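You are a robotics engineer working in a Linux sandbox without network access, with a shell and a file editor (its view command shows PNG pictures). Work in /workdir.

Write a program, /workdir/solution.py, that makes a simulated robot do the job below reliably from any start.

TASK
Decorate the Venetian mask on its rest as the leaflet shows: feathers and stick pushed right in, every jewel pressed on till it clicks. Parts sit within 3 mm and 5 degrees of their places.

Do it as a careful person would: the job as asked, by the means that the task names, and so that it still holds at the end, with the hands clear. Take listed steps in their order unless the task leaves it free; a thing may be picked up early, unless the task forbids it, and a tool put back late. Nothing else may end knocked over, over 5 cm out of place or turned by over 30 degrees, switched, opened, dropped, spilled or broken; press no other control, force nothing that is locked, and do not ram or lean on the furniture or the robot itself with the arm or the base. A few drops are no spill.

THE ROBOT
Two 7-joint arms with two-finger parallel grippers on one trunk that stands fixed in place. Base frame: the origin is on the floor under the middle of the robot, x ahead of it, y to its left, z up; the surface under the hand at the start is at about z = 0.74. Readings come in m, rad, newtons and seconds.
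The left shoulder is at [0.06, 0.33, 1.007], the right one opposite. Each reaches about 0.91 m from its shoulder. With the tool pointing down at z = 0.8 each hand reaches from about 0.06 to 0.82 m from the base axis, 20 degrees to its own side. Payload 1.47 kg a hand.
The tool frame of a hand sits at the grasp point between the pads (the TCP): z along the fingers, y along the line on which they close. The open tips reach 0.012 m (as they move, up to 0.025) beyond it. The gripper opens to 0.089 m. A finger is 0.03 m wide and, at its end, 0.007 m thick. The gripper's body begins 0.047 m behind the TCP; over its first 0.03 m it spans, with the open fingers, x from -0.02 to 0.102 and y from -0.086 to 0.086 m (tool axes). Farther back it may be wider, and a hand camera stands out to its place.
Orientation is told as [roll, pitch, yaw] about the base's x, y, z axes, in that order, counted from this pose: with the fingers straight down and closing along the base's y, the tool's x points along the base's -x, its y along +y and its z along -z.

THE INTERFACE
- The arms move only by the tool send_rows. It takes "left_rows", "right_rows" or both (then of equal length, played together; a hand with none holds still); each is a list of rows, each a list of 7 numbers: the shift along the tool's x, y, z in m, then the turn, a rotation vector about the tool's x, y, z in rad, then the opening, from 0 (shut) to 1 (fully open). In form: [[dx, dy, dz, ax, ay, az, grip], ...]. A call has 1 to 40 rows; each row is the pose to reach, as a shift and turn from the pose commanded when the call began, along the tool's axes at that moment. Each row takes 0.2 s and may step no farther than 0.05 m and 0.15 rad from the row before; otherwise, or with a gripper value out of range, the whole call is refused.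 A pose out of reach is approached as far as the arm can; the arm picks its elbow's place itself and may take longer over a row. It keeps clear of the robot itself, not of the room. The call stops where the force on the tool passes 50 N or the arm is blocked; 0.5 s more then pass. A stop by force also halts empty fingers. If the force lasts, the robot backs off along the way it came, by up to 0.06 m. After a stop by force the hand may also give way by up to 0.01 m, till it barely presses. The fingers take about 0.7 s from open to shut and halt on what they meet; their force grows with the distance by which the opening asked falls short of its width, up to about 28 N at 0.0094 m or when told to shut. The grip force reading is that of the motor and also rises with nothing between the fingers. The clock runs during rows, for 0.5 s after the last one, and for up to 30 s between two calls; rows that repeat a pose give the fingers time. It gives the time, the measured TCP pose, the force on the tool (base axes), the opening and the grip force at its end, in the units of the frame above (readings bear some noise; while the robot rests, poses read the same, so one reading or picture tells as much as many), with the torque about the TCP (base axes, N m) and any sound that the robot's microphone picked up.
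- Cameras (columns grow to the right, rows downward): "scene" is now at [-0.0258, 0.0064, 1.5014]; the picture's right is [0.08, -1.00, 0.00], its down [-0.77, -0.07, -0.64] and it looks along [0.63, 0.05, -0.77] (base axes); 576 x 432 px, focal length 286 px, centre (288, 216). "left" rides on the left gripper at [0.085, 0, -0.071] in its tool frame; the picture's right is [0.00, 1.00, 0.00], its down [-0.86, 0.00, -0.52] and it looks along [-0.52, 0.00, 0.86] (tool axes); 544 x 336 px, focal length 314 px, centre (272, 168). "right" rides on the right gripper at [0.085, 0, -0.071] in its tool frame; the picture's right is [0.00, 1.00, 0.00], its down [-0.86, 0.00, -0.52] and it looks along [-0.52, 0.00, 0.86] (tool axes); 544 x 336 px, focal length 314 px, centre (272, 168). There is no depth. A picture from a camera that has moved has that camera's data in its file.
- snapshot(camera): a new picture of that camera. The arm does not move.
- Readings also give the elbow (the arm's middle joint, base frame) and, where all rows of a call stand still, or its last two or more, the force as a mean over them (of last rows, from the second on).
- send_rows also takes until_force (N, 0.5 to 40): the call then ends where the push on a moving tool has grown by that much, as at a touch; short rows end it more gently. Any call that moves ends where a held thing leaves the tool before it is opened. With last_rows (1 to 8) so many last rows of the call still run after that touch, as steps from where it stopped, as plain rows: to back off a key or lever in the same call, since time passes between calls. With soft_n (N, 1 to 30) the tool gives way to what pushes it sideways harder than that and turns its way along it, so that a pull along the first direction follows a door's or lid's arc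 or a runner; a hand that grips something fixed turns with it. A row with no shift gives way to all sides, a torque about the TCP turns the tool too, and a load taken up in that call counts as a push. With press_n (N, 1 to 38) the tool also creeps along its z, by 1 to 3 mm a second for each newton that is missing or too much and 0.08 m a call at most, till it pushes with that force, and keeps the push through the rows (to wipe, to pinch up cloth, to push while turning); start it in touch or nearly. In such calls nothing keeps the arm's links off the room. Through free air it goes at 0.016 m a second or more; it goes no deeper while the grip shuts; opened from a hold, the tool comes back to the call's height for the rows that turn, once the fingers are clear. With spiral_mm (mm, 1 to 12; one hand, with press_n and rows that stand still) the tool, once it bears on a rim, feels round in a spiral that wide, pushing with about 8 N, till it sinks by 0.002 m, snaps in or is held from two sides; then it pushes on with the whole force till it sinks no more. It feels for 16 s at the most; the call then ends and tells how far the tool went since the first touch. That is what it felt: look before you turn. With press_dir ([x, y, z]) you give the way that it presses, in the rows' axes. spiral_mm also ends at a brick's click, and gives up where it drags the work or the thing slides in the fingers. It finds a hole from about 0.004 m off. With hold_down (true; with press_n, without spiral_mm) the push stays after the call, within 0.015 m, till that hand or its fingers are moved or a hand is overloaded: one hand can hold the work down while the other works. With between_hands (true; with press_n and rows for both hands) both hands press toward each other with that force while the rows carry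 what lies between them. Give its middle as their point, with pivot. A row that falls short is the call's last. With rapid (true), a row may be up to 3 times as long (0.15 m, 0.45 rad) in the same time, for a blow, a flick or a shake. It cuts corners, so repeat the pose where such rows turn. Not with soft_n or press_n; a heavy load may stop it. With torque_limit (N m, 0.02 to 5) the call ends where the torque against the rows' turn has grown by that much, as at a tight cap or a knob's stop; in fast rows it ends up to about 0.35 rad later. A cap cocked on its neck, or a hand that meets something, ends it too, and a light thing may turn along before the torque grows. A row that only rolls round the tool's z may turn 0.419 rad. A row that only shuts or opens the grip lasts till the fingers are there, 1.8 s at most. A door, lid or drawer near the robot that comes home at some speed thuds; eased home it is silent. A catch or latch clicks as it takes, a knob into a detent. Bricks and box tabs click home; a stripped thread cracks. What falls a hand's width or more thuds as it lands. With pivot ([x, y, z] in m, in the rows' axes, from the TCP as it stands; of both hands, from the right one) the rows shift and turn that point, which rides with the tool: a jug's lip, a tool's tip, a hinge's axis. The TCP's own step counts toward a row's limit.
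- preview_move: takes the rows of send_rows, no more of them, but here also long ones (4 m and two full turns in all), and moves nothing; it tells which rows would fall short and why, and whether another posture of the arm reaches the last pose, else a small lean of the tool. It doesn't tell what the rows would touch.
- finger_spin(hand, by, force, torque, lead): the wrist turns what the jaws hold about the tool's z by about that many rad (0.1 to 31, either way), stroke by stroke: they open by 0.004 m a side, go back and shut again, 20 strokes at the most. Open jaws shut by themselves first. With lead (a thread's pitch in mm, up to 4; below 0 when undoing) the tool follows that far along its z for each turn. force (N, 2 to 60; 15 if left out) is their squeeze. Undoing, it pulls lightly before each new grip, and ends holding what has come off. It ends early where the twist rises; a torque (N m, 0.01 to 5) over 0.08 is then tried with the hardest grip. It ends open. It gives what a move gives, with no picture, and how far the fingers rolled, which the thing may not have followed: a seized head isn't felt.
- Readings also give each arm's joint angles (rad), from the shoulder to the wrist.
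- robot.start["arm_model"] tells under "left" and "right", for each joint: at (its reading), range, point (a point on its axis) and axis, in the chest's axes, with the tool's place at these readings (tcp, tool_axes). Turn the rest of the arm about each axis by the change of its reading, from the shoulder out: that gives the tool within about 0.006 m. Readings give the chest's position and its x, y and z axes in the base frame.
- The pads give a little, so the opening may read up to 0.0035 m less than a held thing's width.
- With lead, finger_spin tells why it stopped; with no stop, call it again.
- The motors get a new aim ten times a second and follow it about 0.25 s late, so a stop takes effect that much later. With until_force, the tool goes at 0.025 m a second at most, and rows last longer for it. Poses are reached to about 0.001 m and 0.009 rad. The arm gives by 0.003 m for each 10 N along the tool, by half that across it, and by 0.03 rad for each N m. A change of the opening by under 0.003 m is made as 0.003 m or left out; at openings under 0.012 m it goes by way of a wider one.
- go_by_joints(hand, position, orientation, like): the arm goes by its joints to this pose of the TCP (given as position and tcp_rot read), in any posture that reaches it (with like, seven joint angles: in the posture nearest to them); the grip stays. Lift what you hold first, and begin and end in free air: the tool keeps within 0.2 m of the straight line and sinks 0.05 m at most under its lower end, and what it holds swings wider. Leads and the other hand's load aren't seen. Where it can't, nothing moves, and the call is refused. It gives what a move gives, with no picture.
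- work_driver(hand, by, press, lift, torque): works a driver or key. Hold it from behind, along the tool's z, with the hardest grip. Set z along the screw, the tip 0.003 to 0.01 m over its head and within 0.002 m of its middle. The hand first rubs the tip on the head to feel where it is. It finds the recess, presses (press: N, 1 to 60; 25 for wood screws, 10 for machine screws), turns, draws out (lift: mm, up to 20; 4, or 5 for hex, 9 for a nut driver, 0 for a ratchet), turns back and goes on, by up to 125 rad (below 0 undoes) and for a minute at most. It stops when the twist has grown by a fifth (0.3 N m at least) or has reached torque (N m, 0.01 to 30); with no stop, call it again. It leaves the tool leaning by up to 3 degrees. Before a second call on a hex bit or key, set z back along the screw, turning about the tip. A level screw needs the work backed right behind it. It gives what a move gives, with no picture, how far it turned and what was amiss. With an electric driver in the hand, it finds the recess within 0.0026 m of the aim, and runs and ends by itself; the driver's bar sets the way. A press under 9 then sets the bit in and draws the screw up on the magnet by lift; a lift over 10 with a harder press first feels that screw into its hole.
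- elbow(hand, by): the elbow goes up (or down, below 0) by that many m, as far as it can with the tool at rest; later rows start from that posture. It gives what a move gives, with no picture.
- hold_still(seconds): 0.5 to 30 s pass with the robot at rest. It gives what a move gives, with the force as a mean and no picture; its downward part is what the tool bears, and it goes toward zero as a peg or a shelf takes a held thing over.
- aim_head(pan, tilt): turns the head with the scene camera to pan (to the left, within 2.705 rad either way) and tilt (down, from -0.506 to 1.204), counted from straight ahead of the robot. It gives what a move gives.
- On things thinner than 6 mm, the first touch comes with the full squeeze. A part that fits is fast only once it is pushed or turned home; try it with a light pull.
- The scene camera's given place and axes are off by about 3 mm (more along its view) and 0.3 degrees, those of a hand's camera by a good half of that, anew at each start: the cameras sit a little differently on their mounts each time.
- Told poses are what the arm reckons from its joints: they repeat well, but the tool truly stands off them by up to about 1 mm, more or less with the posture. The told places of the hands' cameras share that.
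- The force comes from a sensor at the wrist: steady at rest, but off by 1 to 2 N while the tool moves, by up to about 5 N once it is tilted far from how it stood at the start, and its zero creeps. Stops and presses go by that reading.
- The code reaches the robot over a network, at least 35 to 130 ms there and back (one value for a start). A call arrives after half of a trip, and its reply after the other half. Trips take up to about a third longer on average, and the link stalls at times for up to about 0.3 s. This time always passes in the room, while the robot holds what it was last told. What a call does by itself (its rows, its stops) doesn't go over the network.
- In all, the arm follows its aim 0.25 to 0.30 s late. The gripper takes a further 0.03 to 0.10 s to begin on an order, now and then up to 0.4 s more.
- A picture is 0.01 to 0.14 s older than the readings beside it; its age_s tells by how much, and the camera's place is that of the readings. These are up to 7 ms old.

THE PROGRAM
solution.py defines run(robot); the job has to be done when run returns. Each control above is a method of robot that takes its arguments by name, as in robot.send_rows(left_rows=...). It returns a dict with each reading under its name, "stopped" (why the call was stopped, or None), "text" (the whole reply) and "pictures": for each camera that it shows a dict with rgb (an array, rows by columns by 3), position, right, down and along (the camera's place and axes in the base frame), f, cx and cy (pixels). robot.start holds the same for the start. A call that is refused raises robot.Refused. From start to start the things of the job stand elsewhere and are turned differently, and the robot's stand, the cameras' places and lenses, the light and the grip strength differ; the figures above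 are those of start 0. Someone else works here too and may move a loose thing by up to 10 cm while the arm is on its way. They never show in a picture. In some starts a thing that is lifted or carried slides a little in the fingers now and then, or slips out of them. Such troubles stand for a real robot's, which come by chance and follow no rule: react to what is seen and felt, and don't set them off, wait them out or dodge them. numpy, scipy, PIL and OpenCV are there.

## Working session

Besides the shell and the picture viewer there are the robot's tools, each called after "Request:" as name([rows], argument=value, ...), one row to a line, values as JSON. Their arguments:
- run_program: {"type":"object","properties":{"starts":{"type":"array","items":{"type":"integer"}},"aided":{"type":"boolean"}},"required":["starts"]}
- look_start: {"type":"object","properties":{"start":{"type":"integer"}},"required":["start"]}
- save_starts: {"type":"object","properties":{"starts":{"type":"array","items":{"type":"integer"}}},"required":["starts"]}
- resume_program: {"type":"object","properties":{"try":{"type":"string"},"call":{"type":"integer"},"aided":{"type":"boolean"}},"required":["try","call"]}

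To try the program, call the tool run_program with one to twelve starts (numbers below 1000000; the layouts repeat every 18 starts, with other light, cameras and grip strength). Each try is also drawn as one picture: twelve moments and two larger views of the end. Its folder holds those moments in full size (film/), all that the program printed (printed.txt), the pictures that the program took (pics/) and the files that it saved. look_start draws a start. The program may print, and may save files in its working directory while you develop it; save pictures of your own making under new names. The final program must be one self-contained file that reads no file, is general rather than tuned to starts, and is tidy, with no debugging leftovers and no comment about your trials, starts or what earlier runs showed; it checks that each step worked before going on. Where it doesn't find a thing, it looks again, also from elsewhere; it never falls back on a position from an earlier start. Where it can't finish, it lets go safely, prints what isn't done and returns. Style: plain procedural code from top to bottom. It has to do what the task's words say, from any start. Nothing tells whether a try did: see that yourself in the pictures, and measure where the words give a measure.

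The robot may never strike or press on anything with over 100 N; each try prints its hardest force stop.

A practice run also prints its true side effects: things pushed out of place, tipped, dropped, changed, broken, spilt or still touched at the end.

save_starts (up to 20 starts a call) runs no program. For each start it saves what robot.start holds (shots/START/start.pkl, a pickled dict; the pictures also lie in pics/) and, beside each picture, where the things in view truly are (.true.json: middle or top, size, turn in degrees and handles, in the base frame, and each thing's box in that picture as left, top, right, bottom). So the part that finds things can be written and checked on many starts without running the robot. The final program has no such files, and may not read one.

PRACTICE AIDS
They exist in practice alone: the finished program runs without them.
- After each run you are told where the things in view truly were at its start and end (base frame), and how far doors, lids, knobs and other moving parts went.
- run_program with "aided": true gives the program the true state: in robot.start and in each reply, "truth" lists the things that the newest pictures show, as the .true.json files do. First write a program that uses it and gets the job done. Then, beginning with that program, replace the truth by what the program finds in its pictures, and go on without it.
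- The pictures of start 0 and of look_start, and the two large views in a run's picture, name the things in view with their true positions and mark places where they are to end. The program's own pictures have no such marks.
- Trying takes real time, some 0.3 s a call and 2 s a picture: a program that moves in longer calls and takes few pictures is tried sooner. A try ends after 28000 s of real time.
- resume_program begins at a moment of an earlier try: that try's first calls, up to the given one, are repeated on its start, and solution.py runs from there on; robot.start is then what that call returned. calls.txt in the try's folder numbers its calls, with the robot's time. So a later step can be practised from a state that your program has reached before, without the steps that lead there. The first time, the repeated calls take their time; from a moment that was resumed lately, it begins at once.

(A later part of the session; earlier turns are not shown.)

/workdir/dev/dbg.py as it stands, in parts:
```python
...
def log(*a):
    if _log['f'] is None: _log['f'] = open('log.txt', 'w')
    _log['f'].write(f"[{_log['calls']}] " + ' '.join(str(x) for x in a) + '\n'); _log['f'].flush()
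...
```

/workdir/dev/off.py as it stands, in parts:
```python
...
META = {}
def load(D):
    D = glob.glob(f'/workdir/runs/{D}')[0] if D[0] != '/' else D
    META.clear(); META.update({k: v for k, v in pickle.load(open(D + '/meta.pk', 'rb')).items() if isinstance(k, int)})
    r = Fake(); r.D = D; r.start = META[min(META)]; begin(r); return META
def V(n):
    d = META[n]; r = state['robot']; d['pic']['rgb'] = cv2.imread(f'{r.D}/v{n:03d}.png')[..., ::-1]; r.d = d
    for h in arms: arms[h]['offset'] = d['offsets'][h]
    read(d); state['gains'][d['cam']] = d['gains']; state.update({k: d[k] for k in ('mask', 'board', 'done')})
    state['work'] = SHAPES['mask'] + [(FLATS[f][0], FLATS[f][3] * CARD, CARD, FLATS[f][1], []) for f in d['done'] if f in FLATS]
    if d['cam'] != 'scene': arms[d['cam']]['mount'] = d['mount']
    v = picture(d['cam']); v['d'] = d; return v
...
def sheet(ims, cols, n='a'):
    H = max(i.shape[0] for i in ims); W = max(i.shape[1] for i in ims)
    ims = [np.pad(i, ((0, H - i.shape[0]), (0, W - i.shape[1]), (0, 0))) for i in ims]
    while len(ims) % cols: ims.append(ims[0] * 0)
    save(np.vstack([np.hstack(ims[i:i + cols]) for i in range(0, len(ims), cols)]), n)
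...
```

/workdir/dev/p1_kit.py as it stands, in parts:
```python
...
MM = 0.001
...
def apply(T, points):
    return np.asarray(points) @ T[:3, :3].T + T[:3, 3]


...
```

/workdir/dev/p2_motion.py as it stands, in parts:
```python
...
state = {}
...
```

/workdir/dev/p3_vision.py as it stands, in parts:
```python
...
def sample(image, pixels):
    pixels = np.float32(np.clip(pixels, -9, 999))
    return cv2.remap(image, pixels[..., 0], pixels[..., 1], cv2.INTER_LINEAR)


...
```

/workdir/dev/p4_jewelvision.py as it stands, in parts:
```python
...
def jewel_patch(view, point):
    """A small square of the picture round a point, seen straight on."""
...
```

View /workdir/pics/a.png

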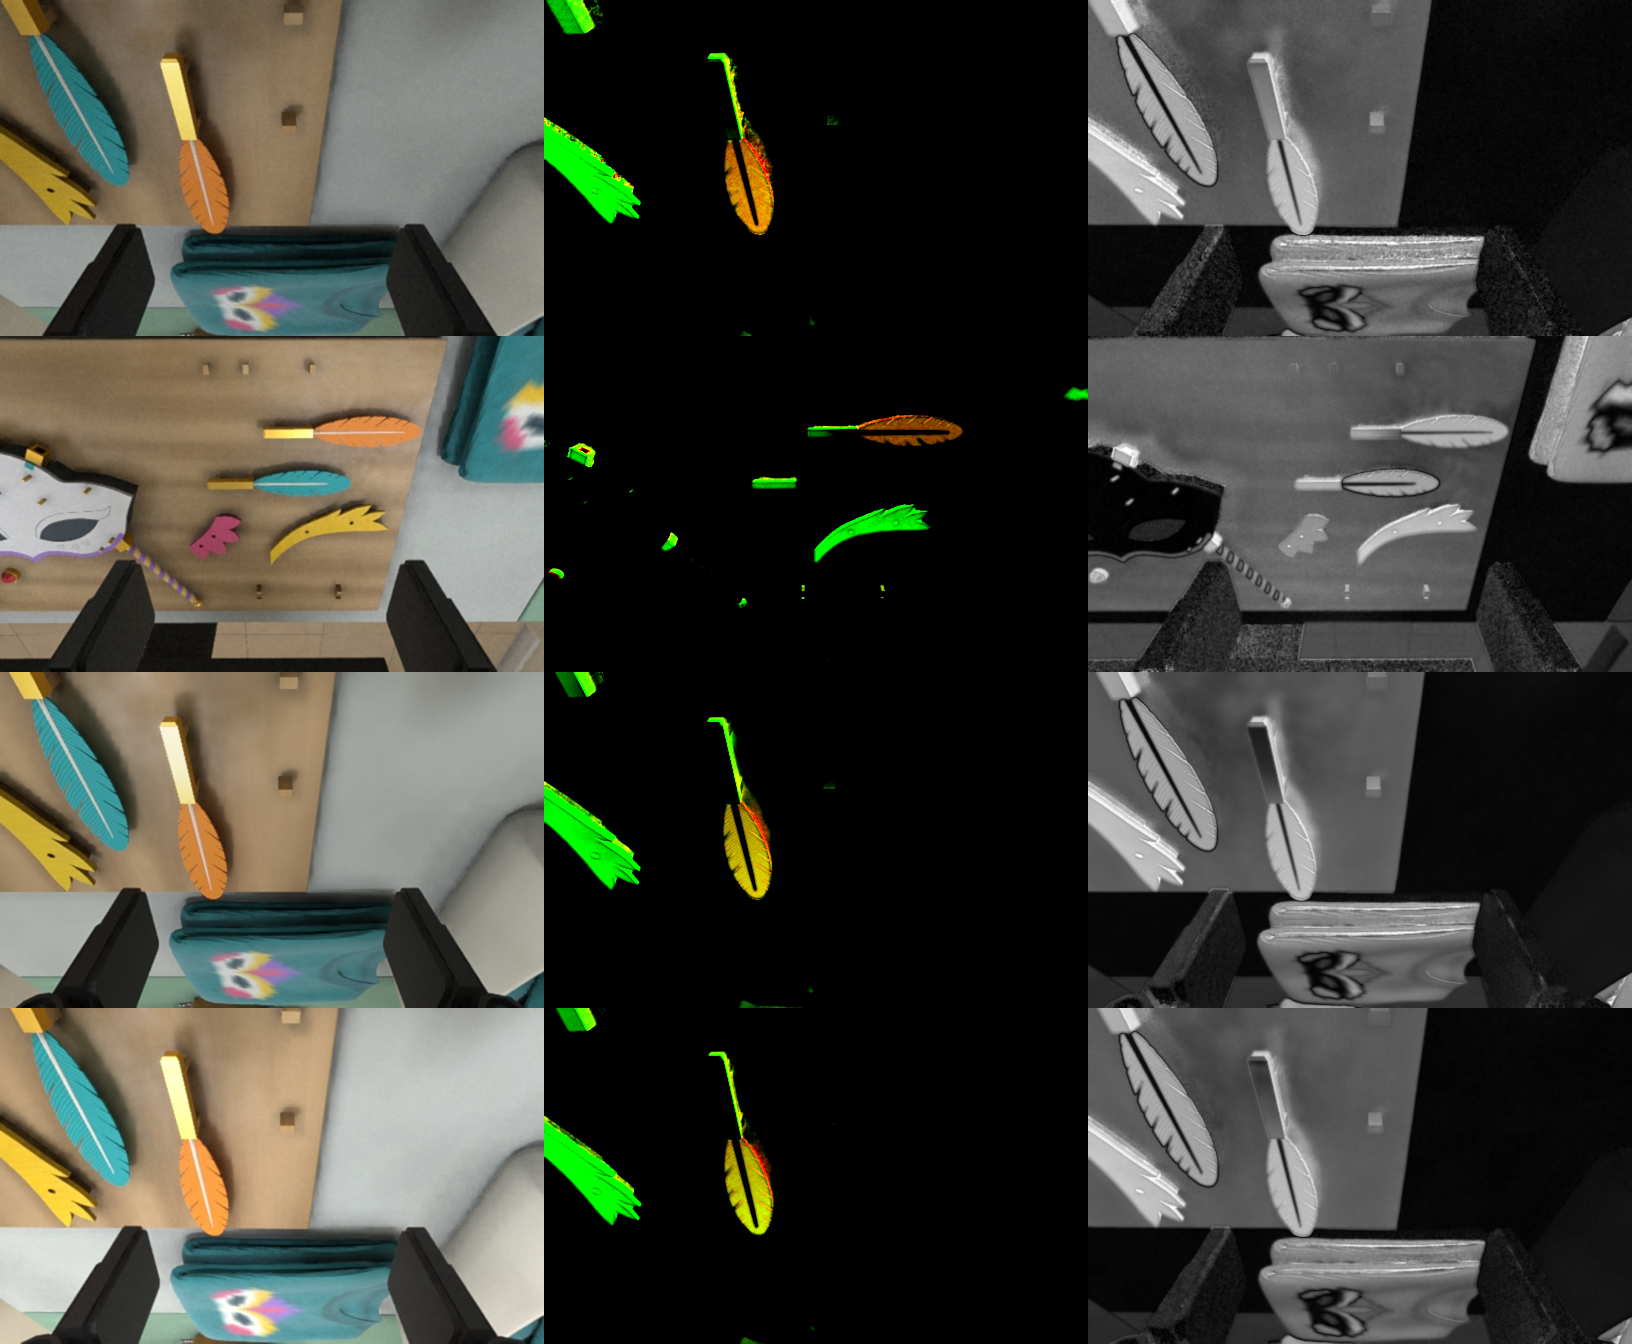

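```bash
cd /workdir/runs; for s in 37 40 46; do echo == $s; awk '/STEP upper middle/{f=1} f' 022_start$s/log.txt | cut -c1-160 | grep -v "fit work\|truth" | head -48; done
```

```text
== 37
[347] STEP upper middle t 635.4 cpu 14
[353]   jewel pearl 2 0.86 (-146.6 -42.4 -19.7) moved (-0.1 0.1 -0.0) tilt 0 az 0 err (-0.6 0.0 -0.7) white T0
[356]   jewel pearl 3 0.85 (-146.6 -42.4 -19.8) moved (-0.0 0.1 -0.1) tilt 0 az 0 err (-0.6 0.1 -0.9) white T0
[358]     mv l 2.5 (-154.0 -42.3 -0.7) F (-0.4 -0.2 0.4) w 20.7 T
[360]   take left (-153.8 -42.5 1.1 0.0 0.1 -179.8) off (-0.3 -0.1 3.6) w 14.0 14.0 22.2
[364]   jewel pearl 1 0.38 (46.9 -0.9 36.2) moved (0.1 0.2 -0.0) tilt 0 az 0 err (-0.1 0.4 -0.9) white T0
[366]     mv l 3 (38.7 -0.4 36.8) F (-0.1 -0.4 0.5) w 14.0 T
[367]     mv l 28 (38.3 0.0 33.5) F (-0.7 -0.3 0.1) w 14.0 T heard: snap
[369] STEP lower middle t 667.9 cpu 15
[373]   jewel red 2 0.84 (-114.6 61.5 -19.9) moved (-0.1 -0.1 0.3) tilt 0 az 0 err (-0.5 -0.0 -1.0) red j T0
[376]   jewel red 3 0.84 (-114.6 61.5 -19.7) moved (-0.0 -0.0 0.1) tilt 0 az 0 err (-0.6 -0.1 -0.8) red j T0
[378]     mv l 2.5 (-121.4 61.5 -1.2) F (-0.1 0.0 0.5) w 26.5 T
[380]   take left (-121.2 61.5 1.1 -0.2 0.2 -179.7) off (0.4 -0.0 3.6) w 19.0 18.9 22.1
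[384]   jewel red 1 0.41 (17.5 -0.2 36.9) moved (-0.2 0.1 -0.0) tilt 0 az 0 err (-0.5 0.2 -1.2) red j T0
[386]     mv l 3 (11.9 -0.2 36.7) F (-0.4 -0.3 0.8) w 18.9 T
[387]     mv l 28 (11.7 0.3 33.5) F (-0.7 0.1 1.1) w 18.9 T
[392]     mv l 2.5 (19.1 0.3 48.0) F (-0.1 -0.6 0.6) w 0.0 T
[393]     mv l 39 (18.7 0.6 46.9) F (-0.8 0.4 3.3) w 0.0 T heard: snap
[394] STEP right crown t 709.0 cpu 16
[398]   jewel green 2 0.85 (-114.5 106.6 -19.0) moved (-0.1 0.1 0.1) tilt 0 az 0 err (-0.5 0.1 0.9) green T0
[401]   jewel green 3 0.82 (-114.5 106.7 -19.3) moved (0.0 0.0 -0.2) tilt 0 az 0 err (-0.4 0.1 0.6) green T0
[403]     mv l 2.5 (-121.5 106.5 -0.8) F (-0.4 -0.3 0.6) w 21.2 T
[405]   take left (-121.5 106.6 1.2 -0.2 -0.1 -180.0) off (-0.0 -0.1 3.7) w 14.0 14.0 21.6
[407]     mv l  (-78.2 65.2 57.3) F (-0.2 0.1 0.2) w 0.0 stopped in row 5 (left hand): the held thing left the tool; the commanded pose is now the measured one
[407] PRINT right crown: stopped in row 5 (left hand): the held thing left the tool; the commanded pose is now the measured one
[411]   jewel green 2 0.35 (-212.2 90.7 -30.4) moved (-0.1 -0.3 -0.3) tilt 0 az 0 err (-0.2 0.2 0.5) green T0
[446]   jewel pearl 2 0.15 (103.9 -503.6 -29.0) moved (0.8 0.5 0.6) tilt 180 az 0 err (315.6 -594.2 1.9) green T0
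[446] PRINT right crown: its jewel was not found
[450]   jewel green 2 0.32 (-211.5 90.6 -30.2) moved (-0.3 -0.2 -0.6) tilt 0 az 0 err (0.5 0.1 0.7) green T0
[456]   jewel pearl 2 0.15 (103.9 -503.2 -28.8) moved (0.7 0.2 0.4) tilt 180 az 0 err (315.6 -593.8 2.1) green T0
[481] PRINT right crown: its jewel was not found
[485]   jewel green 2 0.43 (-212.0 90.7 -30.2) moved (-0.1 -0.2 -0.3) tilt 0 az 0 err (0.0 0.2 0.7) green T0
[496]   jewel pearl 2 0.15 (103.8 -503.1 -28.9) moved (0.8 0.4 0.5) tilt 180 az 0 err (315.6 -593.8 2.0) green T0
[508]   jewel green 2 0.37 (-211.4 90.4 -29.8) moved (-0.3 -0.4 -0.4) tilt 0 az 0 err (0.6 -0.1 1.1) green T0
[521] PRINT right crown: its jewel was not found
[525]   jewel green 2 0.44 (-212.1 90.4 -30.0) moved (-0.0 -0.2 -0.2) tilt 0 az 0 err (-0.1 -0.1 0.9) green T0
[536]   jewel pearl 2 0.14 (103.9 -502.9 -29.2) moved (0.7 0.3 0.2) tilt 180 az 0 err (315.7 -593.6 1.7) green T0
[557] PRINT right crown: its jewel was not found
== 40
[235] STEP upper middle t 441.7 cpu 6
[241]   jewel pearl 2 0.61 (-199.3 117.7 -33.8) moved (-0.3 -0.3 -0.4) tilt 180 az 0 err (1.2 2.5 -2.7) green T128
[244]   jewel pearl 3 0.58 (-199.7 117.3 -33.5) moved (-0.4 -0.4 0.3) tilt 171 az -178 err (0.8 2.1 -2.4) green T128
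[246]     mv l 2.5 (-209.3 117.0 -12.5) F (-0.4 0.3 0.1) w 21.3 T
[248]   take left (-209.1 117.1 -11.5 0.3 0.2 -0.2) off (0.2 -0.2 2.0) w 14.0 15.1 25.1
[253]     mv l 2.5 (-157.7 68.4 -0.8) F (-0.8 0.7 0.0) w 15.1 T
[259]   jewel pearl 2 0.71 (-158.4 58.2 -23.3) moved (-0.3 0.4 -0.7) tilt 180 az 0 err (0.1 -0.0 -3.2) green T128
[262]   jewel pearl 3 0.67 (-158.9 58.0 -23.5) moved (-0.6 -0.2 -0.2) tilt 171 az 179 err (-0.5 -0.2 -3.4) green T128
[264]     mv l 2.5 (-158.6 58.4 -1.7) F (-0.4 0.6 0.3) w 20.8 T
[266]   take left (-158.5 58.3 -0.7 0.0 -0.2 -0.2) off (0.1 0.3 1.8) w 14.0 15.1 24.8
[271]     mv l 2.5 (-154.5 59.1 -0.8) F (-0.5 0.3 0.4) w 15.1 T
[277]   jewel pearl 2 0.55 (-155.3 61.2 -23.4) moved (0.1 0.4 -1.1) tilt 180 az 0 err (-1.8 -0.0 -3.3) green T128
[280]   jewel pearl 3 0.56 (-155.2 60.3 -23.4) moved (0.1 -0.9 0.0) tilt 177 az 1 err (-1.7 -0.9 -3.3) green T128
[282]     mv l 2.5 (-155.3 60.1 -1.9) F (-0.5 0.5 0.5) w 20.8 T
[284]   take left (-155.3 59.9 -1.0 0.2 0.2 0.0) off (0.0 -0.4 1.5) w 14.0 15.1 25.3
[289]     mv l 2.5 (-155.1 59.9 -0.2) F (-0.2 0.4 0.2) w 15.1 T
[295]   jewel pearl 2 0.68 (-154.9 61.0 -23.0) moved (0.4 -0.3 -0.5) tilt 180 az 0 err (-1.4 0.9 -2.9) green T128
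[298]   jewel pearl 3 0.67 (-155.1 61.0 -24.2) moved (-0.2 -0.0 -1.2) tilt 179 az 0 err (-1.6 0.9 -4.0) green T128
[300]     mv l 2.5 (-155.7 61.1 -1.7) F (-0.4 0.1 0.1) w 20.8 T
[302]   take left (-155.5 61.2 -0.9 0.0 -0.1 0.0) off (-0.4 0.2 1.6) w 14.0 14.3 24.4
[307]     mv l 2.5 (-154.9 60.0 -0.2) F (-0.5 0.3 0.5) w 14.3 T
[313]   jewel green 2 0.85 (-154.9 59.2 -20.7) moved (-0.2 -0.2 0.3) tilt 131 az -85 err (-0.5 0.0 -0.6) green T128
[313] PRINT upper middle: the jewel is not where it was set down
[317]   jewel pearl 2 0.41 (-202.3 -110.7 -30.6) moved (-0.6 -0.6 -0.3) tilt 0 az 0 err (-0.9 1.1 -0.4) white T0
[321]   jewel teal 2 0.56 (-195.5 241.1 -31.1) moved (-0.1 -0.1 -0.2) tilt 87 az -179 err (-1.0 -0.1 -1.0) teal  T90
[327]   jewel green 2 0.82 (-154.5 59.0 -20.0) moved (-0.1 -0.0 0.3) tilt 132 az -83 err (-0.0 -0.2 0.1) green T128
[331]   jewel pearl 2 0.04 (-143.0 -250.0 -18.7) moved (0.2 0.1 0.8) tilt 0 az 0 
[344]   jewel pearl 2 0.00 (-139.6 -353.6 -20.4) moved (-0.8 0.5 0.2) tilt 0 az 0 err (61.7 -241.8 9.7) white T0
[358]   jewel pearl 2 0.00 (-44.0 -289.9 -20.7) moved (0.4 0.5 0.4) tilt 0 az 0 err (157.3 -178.1 9.4) white T0
[374]   jewel pearl 2 0.17 (104.3 -502.8 -28.8) moved (0.7 0.5 0.7) tilt 180 az 0 err (305.6 -391.1 1.3) white T0
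[378]   jewel pearl 2 0.27 (-201.7 -111.7 -30.2) moved (-1.2 0.1 -1.2) tilt 0 az 0 err (-0.3 0.1 -0.1) white T0
[381] PRINT upper middle: its jewel was not found
[385]   jewel teal 2 0.57 (-195.5 241.0 -30.9) moved (-0.1 -0.0 -0.3) tilt 87 az -179 err (-1.0 -0.2 -0.7) teal  T90
[389]   jewel green 2 0.84 (-154.8 59.1 -20.8) moved (-0.1 -0.0 0.2) tilt 132 az -83 err (-0.3 -0.1 -0.7) green T128
[396]   jewel pearl 2 0.34 (-201.8 -111.5 -30.2) moved (-0.9 0.2 -0.9) tilt 0 az 0 err (-0.4 0.3 -0.1) white T0
[404]   jewel pearl 2 0.13 (104.3 -502.9 -28.6) moved (0.9 0.8 1.1) tilt 180 az 0 err (305.6 -391.1 1.5) white T0
[418]   jewel pearl 2 0.00 (-42.1 -290.0 -20.2) moved (0.3 0.3 0.6) tilt 0 az 0 err (159.2 -178.2 9.9) white T0
[431] PRINT upper middle: its jewel was not found
[435]   jewel teal 2 0.59 (-195.3 240.8 -30.8) moved (-0.1 0.0 -0.3) tilt 86 az -179 err (-36.8 89.6 -10.7) blue  T0
[439]   jewel green 2 0.84 (-154.9 59.1 -20.9) moved (-0.2 -0.1 0.2) tilt 132 az -83 err (-0.5 -0.1 -0.8) green T128
[443]   jewel pearl 2 0.39 (-202.5 -110.6 -30.2) moved (-0.4 -0.6 -0.3) tilt 0 az 0 err (-1.1 1.2 -0.0) white T0
[454]   jewel pearl 2 0.13 (104.5 -503.0 -28.9) moved (0.8 0.7 0.9) tilt 180 az 0 err (305.8 -391.2 1.3) white T0
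[468]   jewel pearl 2 0.00 (-43.3 -288.7 -21.2) moved (0.2 0.2 0.5) tilt 0 az 0 err (158.0 -176.9 8.9) white T0
[481]   jewel pearl 2 0.40 (59.4 53.5 -18.8) moved (0.8 0.2 1.2) tilt 180 az 0 err (172.9 -7.7 0.3) red j T0
[485] PRINT upper middle: its jewel was not found
[489]   jewel teal 2 0.60 (-195.2 240.7 -31.4) moved (-0.1 0.1 -0.4) tilt 87 az -179 err (-36.7 89.5 -11.3) blue  T0
[493]   jewel green 2 0.83 (-154.8 58.5 -20.6) moved (-0.2 -0.1 0.3) tilt 131 az -85 err (-0.4 -0.7 -0.5) green T128
[497]   jewel pearl 2 0.36 (-203.3 -111.5 -31.8) moved (-0.8 -1.3 -0.6) tilt 0 az 0 err (-1.9 0.3 -1.6) white T0
== 46
[276] STEP upper middle t 501.4 cpu 10
[282]   jewel pearl 2 0.27 (-209.9 280.6 -30.5) moved (-1.6 0.2 -1.3) tilt 0 az 0 err (-0.4 0.6 -0.7) white T0
[295]   jewel pearl 2 0.00 (-140.3 -250.7 -18.6) moved (0.3 0.2 0.7) tilt 0 az 0 err (-27.2 -311.9 0.3) red j T0
[305]   jewel pearl 2 0.00 (69.2 32.3 -20.5) moved (0.6 0.8 0.2) tilt 0 az 0 err (183.1 -29.4 -1.7) red j T0
[312]   jewel teal 2 0.80 (-116.9 309.7 -19.0) moved (-0.1 0.2 0.4) tilt 0 az 0 err (92.7 29.4 10.8) white T0
[323]   jewel red 2 0.88 (-114.4 61.2 -19.6) moved (-0.3 0.1 -0.1) tilt 0 az 0 err (-0.4 -0.1 -0.8) red j T0
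[331]   jewel pearl 2 0.15 (105.0 -502.9 -28.6) moved (0.9 0.6 0.8) tilt 180 az 0 err (217.5 -564.8 -9.8) red j T0
[331] PRINT upper middle: its jewel was not found
[335]   jewel red 2 0.84 (-114.2 61.6 -19.6) moved (-0.2 0.2 0.1) tilt 0 az 0 err (-0.3 0.3 -0.8) red j T0
[339]   jewel pearl 2 0.36 (-209.9 280.1 -30.4) moved (-0.7 0.1 -0.8) tilt 0 az 0 err (-0.4 0.0 -0.6) white T0
[344]   jewel teal 2 0.82 (-117.0 309.7 -19.1) moved (-0.1 -0.0 0.4) tilt 0 az 0 err (92.6 29.4 10.7) white T0
[351]   jewel pearl 2 0.16 (105.2 -502.7 -28.4) moved (0.8 0.3 0.6) tilt 180 az 0 err (217.7 -609.6 -8.6) green T0
[361]   jewel green 2 0.86 (-159.1 106.5 -19.3) moved (-0.1 0.1 0.1) tilt 0 az 0 err (-0.0 0.3 0.5) green T0
[379]   jewel pearl 2 0.00 (68.6 33.5 -21.5) moved (0.3 -0.2 -0.2) tilt 0 az 0 err (182.5 -28.2 -2.6) red j T0
[386] PRINT upper middle: its jewel was not found
[390]   jewel pearl 2 0.30 (-210.0 280.4 -30.9) moved (-1.5 -1.5 -0.3) tilt 0 az 0 err (-0.4 0.3 -1.1) white T0
[394]   jewel teal 2 0.82 (-116.9 309.5 -19.0) moved (-0.1 0.1 0.7) tilt 0 az 0 err (92.7 29.2 10.8) white T0
[398]   jewel green 2 0.84 (-159.6 106.6 -19.7) moved (-0.1 0.1 0.0) tilt 0 az 0 err (-0.5 0.4 0.1) green T0
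[402]   jewel red 2 0.80 (-114.5 61.7 -19.6) moved (-0.1 0.0 0.1) tilt 0 az 0 err (-0.6 0.4 -0.7) red j T0
[417]   jewel pearl 2 0.17 (105.0 -502.7 -28.5) moved (0.8 0.5 0.7) tilt 180 az 0 err (217.5 -564.6 -9.7) red j T0
[427]   jewel pearl 2 0.00 (-42.6 -293.3 -21.2) moved (0.4 0.6 0.3) tilt 0 az 0 err (70.4 -354.8 -2.4) red j T0
[441]   jewel pearl 2 0.00 (68.7 33.6 -21.3) moved (0.5 -0.1 -0.2) tilt 0 az 0 err (182.6 -28.2 -2.5) red j T0
[444] PRINT upper middle: its jewel was not found
[448]   jewel green 2 0.81 (-159.9 106.6 -20.0) moved (-0.1 -0.0 0.1) tilt 0 az 0 err (-0.8 0.4 -0.1) green T0
[452]   jewel pearl 2 0.31 (-209.9 280.5 -30.2) moved (-1.1 0.0 -0.6) tilt 0 az 0 err (-0.3 0.4 -0.4) white T0
[456]   jewel teal 2 0.82 (-117.1 309.6 -19.5) moved (-0.1 0.0 0.4) tilt 0 az 0 err (92.5 29.3 10.3) white T0
[460]   jewel red 2 0.80 (-114.5 61.5 -19.7) moved (-0.2 0.0 -0.1) tilt 0 az 0 err (-0.5 0.2 -0.8) red j T0
[475]   jewel pearl 2 0.17 (104.8 -503.0 -28.6) moved (0.9 0.6 0.8) tilt 180 az 0 err (217.3 -564.9 -9.8) red j T0
[485]   jewel pearl 2 0.00 (-43.2 -293.6 -20.8) moved (0.5 0.6 0.4) tilt 0 az 0 err (69.9 -355.1 -1.9) red j T0
[496]   jewel blue 2 0.75 (-114.7 196.7 -19.3) moved (-0.1 -0.2 0.5) tilt 0 az 0 err (-0.4 45.4 0.5) blue  T0
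[503]   jewel pearl 2 0.00 (68.9 32.6 -20.9) moved (0.6 0.4 0.0) tilt 0 az 0 err (182.8 -29.2 -2.1) red j T0
[506] PRINT upper middle: its jewel was not found
[510]   jewel green 2 0.86 (-159.7 106.5 -19.5) moved (-0.2 0.1 0.0) tilt 0 az 0 err (-0.7 0.3 0.3) green T0
[514]   jewel pearl 2 0.28 (-209.7 280.5 -30.7) moved (-1.3 0.4 -1.0) tilt 0 az 0 err (-0.2 0.5 -0.8) white T0
[518]   jewel blue 2 0.74 (-114.9 196.7 -18.9) moved (-0.2 0.0 0.5) tilt 0 az 0 err (-0.6 45.4 0.9) blue  T0
[522]   jewel teal 2 0.82 (-116.9 309.8 -19.0) moved (-0.1 -0.0 0.6) tilt 0 az 0 err (92.7 29.5 10.8) white T0
[526]   jewel red 2 0.83 (-114.4 61.7 -19.1) moved (-0.1 0.0 -0.1) tilt 0 az 0 err (-0.4 0.4 -0.3) red j T0
[541]   jewel pearl 2 0.17 (105.0 -503.0 -28.6) moved (0.9 0.6 0.8) tilt 180 az 0 err (217.5 -564.9 -9.8) red j T0
[558] PRINT upper middle: its jewel was not found
```

```bash
cd /workdir/runs; for s in 49 50; do echo == $s; awk '/STEP upper middle/{f=1} f' 022_start$s/log.txt | cut -c1-160 | grep -v "fit work\|truth" | head -130; done
```

```text
== 49
[297] STEP upper middle t 560.5 cpu 12
[303]   jewel pearl 2 0.76 (-206.4 194.6 -32.4) moved (-0.2 -0.2 -0.5) tilt 180 az 0 err (1.7 -0.5 -1.5) blue  T128
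[306]   jewel pearl 3 0.76 (-206.7 194.6 -32.6) moved (-0.4 0.1 -0.2) tilt 173 az -180 err (1.3 -0.4 -1.7) blue  T128
[308]     mv l 2.5 (-206.7 193.9 -11.8) F (-0.1 0.1 0.4) w 20.8 T
[310]   take left (-206.6 193.9 -10.7 -0.2 -0.1 179.8) off (-0.1 -0.8 2.8) w 14.0 14.8 27.6
[314]     mv l 2.5 (-154.5 279.7 0.1) F (0.0 0.0 0.4) w 14.8 T
[320]   jewel blue 2 0.89 (-155.7 281.9 -20.7) moved (-0.1 0.1 0.2) tilt 130 az 126 err (-0.6 -1.1 -0.8) blue  T128
[320] PRINT upper middle: the jewel is not where it was set down
[324]   jewel pearl 2 0.80 (-188.5 -8.5 -18.9) moved (-0.1 -0.2 0.3) tilt 0 az 0 err (-0.2 -0.5 0.1) white T0
[327]   jewel pearl 3 0.81 (-188.4 -8.5 -19.1) moved (0.0 0.0 -0.3) tilt 0 az 0 err (-0.2 -0.5 -0.2) white T0
[329]     mv l 2.5 (-195.3 -8.7 -0.7) F (0.2 0.0 0.1) w 20.8 T
[331]   take left (-195.1 -8.2 1.3 0.0 0.1 -179.8) off (0.3 0.3 3.8) w 14.0 14.0 28.5
[335]   jewel pearl 1 0.40 (46.8 -2.0 36.3) moved (0.2 0.1 -0.0) tilt 0 az 0 err (0.1 0.2 0.2) white T0
[337]     mv l 3 (40.1 -1.3 37.4) F (0.0 -0.1 1.0) w 14.0 T
[338]     mv l 28 (39.4 -0.4 33.4) F (-0.7 1.3 3.5) w 14.0 T heard: snap
[340] STEP lower middle t 631.2 cpu 15
[344]   jewel red 2 0.84 (-114.7 61.2 -19.0) moved (-0.1 -0.1 0.3) tilt 0 az 0 err (-0.5 -0.7 -0.1) red j T0
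[347]   jewel red 3 0.82 (-114.7 61.5 -19.6) moved (-0.0 0.3 -0.6) tilt 0 az 0 err (-0.6 -0.5 -0.7) red j T0
[349]     mv l 2.5 (-122.3 61.3 -0.7) F (-0.6 -0.3 1.6) w 26.0 T
[351]   take left (-122.2 61.5 1.2 -0.2 0.1 -180.0) off (-0.5 0.0 3.7) w 19.0 18.9 27.7
[355]   jewel red 1 0.39 (18.6 -0.6 35.9) moved (-0.2 0.1 -0.0) tilt 0 az 0 err (-0.2 -0.5 -1.2) red j T1
[357]     mv l 3 (11.0 -0.3 38.5) F (-0.2 0.0 0.0) w 18.9 T
[358]     mv l 28 (9.7 -0.8 33.3) F (-0.2 0.9 2.0) w 18.9 T
[363]     mv l 2.5 (18.4 0.4 47.9) F (0.2 -0.3 0.9) w 0.0 T
[364]     mv l 39 (18.2 0.6 46.8) F (-1.2 1.1 3.0) w 0.0 T heard: snap
[365] STEP right crown t 673.4 cpu 16
[369]   jewel green 2 0.91 (-114.9 106.4 -19.3) moved (-0.0 -0.0 0.1) tilt 0 az 0 err (-0.8 -0.5 0.6) green T0
[372]   jewel green 3 0.90 (-114.9 106.4 -19.5) moved (0.0 -0.0 -0.2) tilt 0 az 0 err (-0.7 -0.6 0.4) green T0
[374]     mv l 2.5 (-121.9 106.2 -0.5) F (-0.3 0.1 0.9) w 21.2 T
[376]   take left (-121.8 106.5 1.3 0.0 -0.1 180.0) off (0.0 0.1 3.8) w 14.0 14.0 27.7
[380]   jewel green 1 0.47 (36.3 -38.5 32.0) moved (0.1 -0.1 -0.0) tilt 0 az 0 err (-0.4 -0.3 -0.1) green T0
[382]     mv l 3 (36.7 -45.8 32.5) F (0.0 -0.2 0.6) w 14.0 T
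[383]     mv l 28 (36.0 -45.1 29.1) F (-0.3 -0.3 1.3) w 14.0 T heard: snap
[385] STEP left crown t 708.0 cpu 17
[389]   jewel green 2 0.86 (-181.8 112.2 -19.1) moved (-0.1 0.1 0.0) tilt 0 az 0 err (-0.7 -0.8 0.8) green T0
[392]   jewel green 3 0.85 (-181.8 112.2 -19.3) moved (0.0 0.0 -0.1) tilt 0 az 0 err (-0.6 -0.8 0.7) green T0
[394]     mv l 2.5 (-188.9 112.2 -0.8) F (-0.1 0.1 0.3) w 21.2 T
[396]   take left (-189.1 112.2 1.3 0.0 0.0 -179.8) off (-0.4 -0.0 3.8) w 14.0 14.0 27.4
[400]   jewel green 1 0.38 (36.1 38.7 32.2) moved (-0.1 1.5 0.1) tilt 0 az 0 err (-0.7 0.8 -1.8) green T0
[402]     mv l 3 (36.3 45.5 30.9) F (-0.1 0.1 0.7) w 14.0 T
[403]     mv l 28 (35.5 45.5 29.3) F (-0.4 0.8 2.1) w 14.0 T
[408]     mv l 2.5 (36.3 38.5 42.2) F (-0.1 0.1 0.7) w 0.0 T
[409]     mv l 39 (36.4 38.8 40.7) F (-0.3 0.4 3.4) w 0.0 T heard: snap
[410] STEP right outer brow t 754.6 cpu 18
[414]   jewel blue 2 0.81 (-114.9 151.1 -19.0) moved (-0.1 -0.0 0.4) tilt 0 az 0 err (-0.8 -0.9 0.9) blue  T0
[417]   jewel blue 3 0.82 (-114.9 151.3 -19.2) moved (0.0 0.2 -0.2) tilt 0 az 0 err (-0.8 -0.6 0.7) blue  T0
[419]     mv l 2.5 (-122.0 150.9 -0.9) F (-0.1 -0.1 0.3) w 20.8 T
[421]   take left (-122.0 151.0 1.2 -0.1 0.2 179.9) off (-0.1 -0.3 3.7) w 14.0 14.0 28.3
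[425]   jewel blue 1 0.95 (22.3 -90.9 32.1) moved (0.0 -0.3 0.0) tilt 0 az 0 err (-0.4 0.2 0.0) blue  T0
[427]     mv l 3 (19.6 -96.4 32.5) F (0.2 -0.2 0.6) w 14.0 T
[428]     mv l 28 (19.0 -96.1 29.2) F (1.2 -2.4 -0.6) w 14.0 T heard: snap
[430] STEP right inner brow t 789.0 cpu 19
[434]   jewel blue 2 0.80 (-78.9 214.3 -19.2) moved (-0.0 -0.0 0.5) tilt 0 az 0 err (-0.9 -0.6 0.7) blue  T0
[437]   jewel blue 3 0.81 (-78.9 214.4 -19.2) moved (0.0 0.0 0.1) tilt 0 az 0 err (-0.9 -0.6 0.7) blue  T0
[439]     mv l 2.5 (-85.7 214.5 -1.0) F (0.0 0.1 0.4) w 20.8 T
[441]   take left (-85.8 214.5 1.1 -0.1 0.0 179.9) off (0.2 0.1 3.6) w 14.0 14.0 27.5
[445]   jewel blue 1 0.92 (10.4 -41.0 32.4) moved (0.0 0.0 -0.0) tilt 0 az 0 err (-0.4 0.1 0.3) blue  T0
[447]     mv l 3 (5.6 -46.2 32.6) F (0.1 -0.2 0.7) w 14.0 T
[448]     mv l 28 (5.1 -46.1 29.0) F (1.0 -2.5 0.0) w 14.0 T heard: snap
[450] STEP left inner brow t 822.5 cpu 21
[454]   jewel blue 2 0.78 (-159.9 195.9 -18.9) moved (-0.1 0.0 0.6) tilt 0 az 0 err (-0.8 -1.1 1.0) blue  T0
[457]   jewel blue 3 0.78 (-159.9 196.0 -18.9) moved (0.0 0.1 0.0) tilt 0 az 0 err (-0.8 -1.0 1.0) blue  T0
[459]     mv l 2.5 (-167.0 195.7 -0.6) F (-0.1 -0.1 0.2) w 21.2 T
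[461]   take left (-167.1 195.7 1.4 -0.2 -0.1 179.9) off (-0.2 -0.4 3.9) w 14.0 14.0 28.2
[465]   jewel blue 1 0.67 (10.3 43.6 31.7) moved (-0.1 0.1 0.0) tilt 0 az 0 err (-0.5 -0.3 0.6) blue  T0
[467]     mv l 3 (4.9 47.9 32.6) F (0.1 -0.1 0.8) w 14.0 T
[468]     mv l 28 (4.4 47.5 28.9) F (0.3 -0.2 0.4) w 14.0 T heard: snap
[470] STEP left outer brow t 855.3 cpu 22
[476]   jewel blue 2 0.90 (-155.8 281.8 -20.3) moved (-0.2 0.0 0.1) tilt 130 az 125 err (-0.8 -1.2 -0.4) blue  T128
[479]   jewel blue 3 0.89 (-155.8 281.9 -20.3) moved (0.1 0.0 0.0) tilt 130 az 125 err (-0.7 -1.1 -0.4) blue  T128
[481]     mv l 2.5 (-154.4 280.2 -0.6) F (-0.3 -0.1 0.5) w 20.8 T
[483]   take left (-154.3 280.8 0.2 0.3 0.0 125.4) off (0.3 0.4 2.7) w 14.0 14.0 28.1
[487]     mv l 2.5 (-156.1 281.6 -0.2) F (0.3 0.2 0.5) w 13.7 T
[493]   jewel blue 2 0.88 (-154.9 279.8 -20.6) moved (-0.1 -0.0 -0.0) tilt 132 az -69 err (-0.9 -1.2 -0.7) blue  T128
[496]   jewel blue 3 0.82 (-154.9 280.0 -20.3) moved (0.0 0.2 0.2) tilt 133 az -69 err (-0.9 -1.0 -0.4) blue  T128
[498]     mv l 2.5 (-151.9 273.1 -0.5) F (-0.1 -0.2 0.1) w 21.2 T
[500]   take left (-151.9 273.1 -0.0 0.0 -0.2 110.9) off (0.2 0.2 2.5) w 14.0 13.7 28.1
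[502]     mv l 2.5 (-158.3 290.1 1.5) F (-1.1 0.2 1.6) w 13.7 T
[508]   jewel blue 2 0.88 (-152.3 273.8 -20.3) moved (-0.1 -0.0 -0.0) tilt 132 az -68 err (-0.3 -1.2 -1.4) blue  T128
[511]   jewel blue 3 0.82 (-152.3 273.9 -20.3) moved (0.0 0.1 0.1) tilt 134 az -69 err (-0.3 -1.1 -1.4) blue  T128
[513]     mv l 2.5 (-149.5 266.5 -0.7) F (-0.2 -0.3 0.4) w 20.8 T
[515]   take left (-149.3 266.7 0.2 0.2 0.1 111.7) off (0.1 -0.1 2.7) w 14.0 13.7 27.8
[517]     mv l 2.5 (-156.4 284.0 1.6) F (-0.7 0.2 1.5) w 13.7 T
[523]   jewel blue 2 0.90 (-150.1 268.1 -20.4) moved (-0.0 -0.1 -0.0) tilt 131 az -69 err (-1.0 -1.9 -1.5) blue  T128
[526]   jewel blue 3 0.80 (-150.0 268.3 -20.1) moved (0.0 0.2 0.3) tilt 133 az -69 err (-1.0 -1.7 -1.2) blue  T128
[528]     mv l 2.5 (-147.3 261.0 -0.9) F (0.0 -0.2 0.5) w 20.8 T
[530]   take left (-147.2 261.2 0.3 0.1 0.2 110.8) off (0.1 0.1 2.8) w 14.0 13.7 27.9
[532]     mv l 2.5 (-153.6 278.3 1.8) F (-1.2 0.2 1.4) w 13.7 T
[538]   jewel blue 2 0.89 (-150.6 261.4 -20.7) moved (-0.0 -0.0 -0.0) tilt 131 az -49 err (-0.6 -0.6 -0.8) blue  T128
[541]   jewel blue 3 0.86 (-150.6 261.4 -20.4) moved (-0.0 0.1 0.3) tilt 133 az -51 err (-0.6 -0.5 -0.5) blue  T128
[543]     mv l 2.5 (-146.4 255.6 -0.8) F (0.2 0.0 0.2) w 20.4 T
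[545]   take left (-145.9 255.6 0.4 -0.1 0.0 130.8) off (-0.4 -0.0 2.9) w 14.0 14.0 27.5
[547]     mv l 2.5 (-157.9 269.2 1.7) F (-0.6 1.1 1.5) w 14.0 T
[553]   jewel blue 2 0.86 (-148.0 254.3 -20.3) moved (-0.1 -0.1 0.1) tilt 131 az -46 err (0.0 -0.7 -1.4) blue  T128
[556]   jewel blue 3 0.85 (-148.1 254.4 -19.9) moved (-0.1 0.1 0.4) tilt 133 az -47 err (-0.1 -0.6 -1.0) blue  T128
[558]     mv l 2.5 (-142.6 248.1 -0.9) F (0.0 -0.3 0.3) w 21.2 T
[560]   take left (-142.4 248.2 0.2 0.0 0.1 133.7) off (0.3 -0.6 2.7) w 14.0 14.0 27.5
[562]     mv l 2.5 (-155.1 261.9 1.8) F (-0.4 1.1 1.3) w 14.0 T
[565] PRINT left outer brow: the left arm fell short
[566] PRINT left outer brow: the left arm fell short
[567] PRINT left outer brow: the left arm fell short
[568] PRINT left outer brow: the left arm fell short
[569] PRINT left outer brow: the left arm fell short
== 50
[227] STEP upper middle t 418.2 cpu 5
[233]   jewel pearl 2 0.57 (-220.1 131.6 -33.4) moved (0.2 -0.3 -0.3) tilt 180 az 0 err (-2.3 1.2 -2.2) white T117
[236]   jewel pearl 3 0.56 (-219.3 131.3 -32.8) moved (0.7 -0.3 0.5) tilt 174 az 0 err (-1.6 0.9 -1.7) white T117
[238]     mv l 2.5 (-219.7 131.5 -11.3) F (0.0 0.2 0.1) w 20.8 T
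[240]   take left (-219.6 131.4 -10.4 0.1 -0.2 0.0) off (0.0 0.1 3.1) w 14.0 14.0 27.5
[245]     mv l 2.5 (-154.2 -9.9 -0.0) F (0.0 0.0 -0.4) w 14.0 T
[251]   jewel pearl 2 0.90 (-152.3 -12.0 -19.8) moved (-0.0 0.1 -0.2) tilt 128 az -67 err (0.4 1.6 0.4) white T118
[254]   jewel pearl 3 0.87 (-152.4 -12.2 -19.2) moved (-0.1 -0.2 0.5) tilt 119 az -71 err (0.3 1.3 0.9) white T118
[256]     mv l 2.5 (-149.5 -18.8 -0.2) F (-0.2 0.0 -0.1) w 20.8 T
[258]   take left (-149.6 -19.0 0.9 0.1 0.1 113.0) off (-0.2 -0.1 3.4) w 14.0 13.6 27.9
[260]     mv l 2.5 (-155.9 -3.0 2.7) F (-0.8 0.0 1.8) w 13.6 T
[266]   jewel pearl 2 0.92 (-149.8 -19.9 -19.2) moved (-0.0 -0.2 -0.0) tilt 118 az -63 err (-0.0 0.6 0.9) white T118
[269]   jewel pearl 3 0.91 (-149.8 -19.9 -19.0) moved (-0.1 -0.0 0.2) tilt 117 az -64 err (-0.1 0.6 1.1) white T118
[271]     mv l 2.5 (-147.2 -26.2 -0.1) F (-0.2 0.9 0.7) w 20.8 T
[273]   take left (-146.7 -26.4 1.0 -0.1 0.0 117.3) off (-0.3 -0.0 3.5) w 14.0 14.0 27.7
[275]     mv l 2.5 (-152.5 -14.4 3.9) F (-0.5 0.0 1.0) w 14.0 T
[281]   jewel pearl 2 0.91 (-147.7 -25.1 -19.6) moved (-0.1 -0.0 -0.1) tilt 128 az -53 err (0.0 1.5 0.6) white T118
[284]   jewel pearl 3 0.91 (-147.7 -25.1 -19.1) moved (0.0 -0.1 0.5) tilt 124 az -53 err (0.0 1.4 1.1) white T118
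[286]     mv l 2.5 (-143.0 -31.3 0.1) F (-0.2 0.2 -0.4) w 20.4 T
[288]   take left (-142.9 -31.1 1.1 0.0 0.1 127.2) off (0.3 -0.0 3.6) w 14.0 14.0 28.3
[290]     mv l 2.5 (-153.2 -17.5 2.7) F (-0.6 0.0 1.5) w 14.0 T
[296]   jewel pearl 2 0.93 (-140.4 -28.1 -19.4) moved (-0.1 -0.2 -0.1) tilt 117 az -58 err (0.3 1.4 0.7) white T118
[299]   jewel pearl 3 0.91 (-140.6 -28.2 -19.3) moved (-0.2 -0.1 0.2) tilt 116 az -59 err (0.2 1.3 0.9) white T118
[301]     mv l 2.5 (-136.9 -34.4 -0.2) F (-0.1 0.3 -0.1) w 20.8 T
[303]   take left (-137.2 -34.5 0.8 0.0 0.2 122.5) off (-0.6 -0.2 3.3) w 14.0 13.6 27.6
[305]     mv l 2.5 (-143.8 -23.3 3.6) F (-0.9 0.0 1.2) w 13.6 T
[311]   jewel pearl 2 0.92 (-137.4 -32.9 -19.3) moved (-0.1 -0.3 -0.1) tilt 117 az -55 err (0.3 0.6 0.8) white T118
[314]   jewel pearl 3 0.89 (-137.5 -33.0 -19.3) moved (-0.1 -0.1 0.0) tilt 115 az -56 err (0.2 0.5 0.8) white T118
[316]     mv l 2.5 (-133.2 -39.1 -0.4) F (-0.7 0.1 0.0) w 20.4 T
[318]   take left (-133.0 -38.9 0.4 -0.2 -0.2 125.2) off (0.3 -0.0 2.9) w 14.0 13.6 27.9
[320]     mv l 2.5 (-140.9 -27.9 3.3) F (-1.0 0.3 1.3) w 13.6 T
[326]   jewel pearl 2 0.93 (-133.8 -36.5 -20.0) moved (-0.1 -0.1 -0.3) tilt 123 az -49 err (-0.1 1.1 0.1) white T118
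[329]   jewel pearl 3 0.92 (-133.9 -36.7 -19.6) moved (-0.0 -0.2 0.4) tilt 116 az -52 err (-0.2 0.9 0.5) white T118
[331]     mv l 2.5 (-128.6 -42.1 -0.4) F (-0.1 0.1 -0.3) w 20.4 T
[333]   take left (-128.5 -42.2 0.7 0.1 0.1 130.7) off (0.5 -0.1 3.2) w 14.0 13.6 27.8
[335]     mv l 2.5 (-139.6 -30.1 2.8) F (-1.0 0.3 1.5) w 13.6 T
[341]   jewel pearl 2 0.92 (-128.7 -41.0 -19.7) moved (-0.0 0.2 -0.3) tilt 127 az -44 err (-0.0 0.6 0.4) white T118
[344]   jewel pearl 3 0.94 (-128.7 -41.2 -19.1) moved (0.0 -0.3 0.6) tilt 118 az -48 err (-0.0 0.3 1.1) white T118
[346]     mv l 2.5 (-123.3 -46.1 -0.2) F (-0.5 0.2 -0.1) w 20.8 T
[348]   take left (-123.0 -46.3 0.8 0.2 0.0 135.9) off (0.4 -0.1 3.3) w 14.0 13.6 28.4
[350]     mv l 2.5 (-135.9 -34.6 2.9) F (-1.2 0.1 1.8) w 13.6 T
[356]   jewel pearl 2 0.94 (-122.8 -45.1 -19.9) moved (0.1 -0.1 -0.2) tilt 116 az -42 err (-0.1 1.4 0.2) white T118
[356] PRINT upper middle: the jewel does not stay upright
[362]   jewel pearl 2 0.91 (-123.0 -44.9 -20.6) moved (0.0 0.2 -0.3) tilt 125 az -39 err (-0.3 1.6 -0.5) white T118
[365]   jewel pearl 3 0.88 (-123.1 -45.2 -20.1) moved (-0.0 -0.3 0.5) tilt 116 az -42 err (-0.4 1.3 0.0) white T118
[367]     mv l 2.5 (-124.9 -43.6 -0.4) F (-0.3 0.1 -0.1) w 20.8 T
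[369]   take left (-124.9 -43.6 0.5 -0.1 0.1 141.2) off (-0.2 0.1 3.0) w 14.0 14.0 27.9
[373]     mv l 2.5 (-125.2 -37.3 0.4) F (-0.8 0.1 -0.1) w 14.0 T
[379]   jewel pearl 2 0.93 (-123.9 -39.4 -20.1) moved (0.1 -0.2 -0.2) tilt 116 az -68 err (-0.2 1.1 -0.0) white T118
[382]   jewel pearl 3 0.87 (-124.0 -39.5 -20.0) moved (-0.1 -0.1 0.1) tilt 115 az -69 err (-0.3 1.1 0.1) white T118
[384]     mv l 2.5 (-121.3 -45.6 -0.8) F (-0.3 0.2 0.5) w 20.4 T
[386]   take left (-121.5 -45.7 0.3 -0.2 0.0 112.2) off (-0.3 0.5 2.8) w 14.0 13.6 28.1
[388]     mv l 2.5 (-126.1 -33.8 3.1) F (-1.1 0.3 1.0) w 13.6 T
[394]   jewel pearl 2 0.91 (-122.4 -44.2 -20.2) moved (-0.3 0.0 -0.4) tilt 128 az -56 err (-0.7 1.3 -0.1) white T118
[397]   jewel pearl 3 0.84 (-122.4 -44.3 -19.8) moved (-0.0 -0.1 0.5) tilt 125 az -57 err (-0.7 1.2 0.4) white T118
[399]     mv l 2.5 (-118.2 -50.6 -0.7) F (-0.3 0.0 0.1) w 21.2 T
[401]   take left (-118.2 -50.5 0.3 0.1 0.1 124.0) off (-0.0 -0.0 2.8) w 14.0 14.4 27.8
[403]     mv l 2.5 (-127.4 -36.5 2.1) F (-0.8 0.0 1.7) w 14.4 T
[406] PRINT upper middle: the left arm fell short
[407] PRINT upper middle: the left arm fell short
[408] PRINT upper middle: the left arm fell short
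[409] PRINT upper middle: the left arm fell short
```

```bash
cd /workdir/dev
cat > c21.py <<'E'
from off import *
ims=[]
for D,ns in (('022_start41',(532,534)),('022_start41',(608,610)),('022_start37',(409,411)),('022_start40',(239,241)),('022_start40',(257,259)),('022_start40',(315,317)),('022_start40',(319,321)),('022_start46',(280,282)),('022_start49',(301,303)),('022_start50',(231,233)),('022_start50',(249,251)),('022_start40',(479,481)),('022_start40',(372,374)),('022_start40',(329,331)),('022_start49',(322,324)),('022_start49',(412,414))):
    load(D); ks=[k for k in META if k<=ns[1]][-2:]
    line=[l for l in open(f'/workdir/runs/{D}/log.txt') if l.startswith(f'[{ns[1]}]   jewel')][0]
    p=np.array(line.split('(')[1].split(')')[0].split(),float)*MM
    o=[]
    for k in ks:
        v=V(k); P=jewel_patch(v,apply(state['board'],p)); o.append(cv2.resize(sample(v['rgb'],P['pixels'])*1.2,None,fx=3,fy=3,interpolation=cv2.INTER_CUBIC))
    ims.append(np.pad(np.hstack(o),((0,4),(0,6),(0,0))))
sheet(ims,4)
E
python3 c21.py
```

```text
(no output)
```

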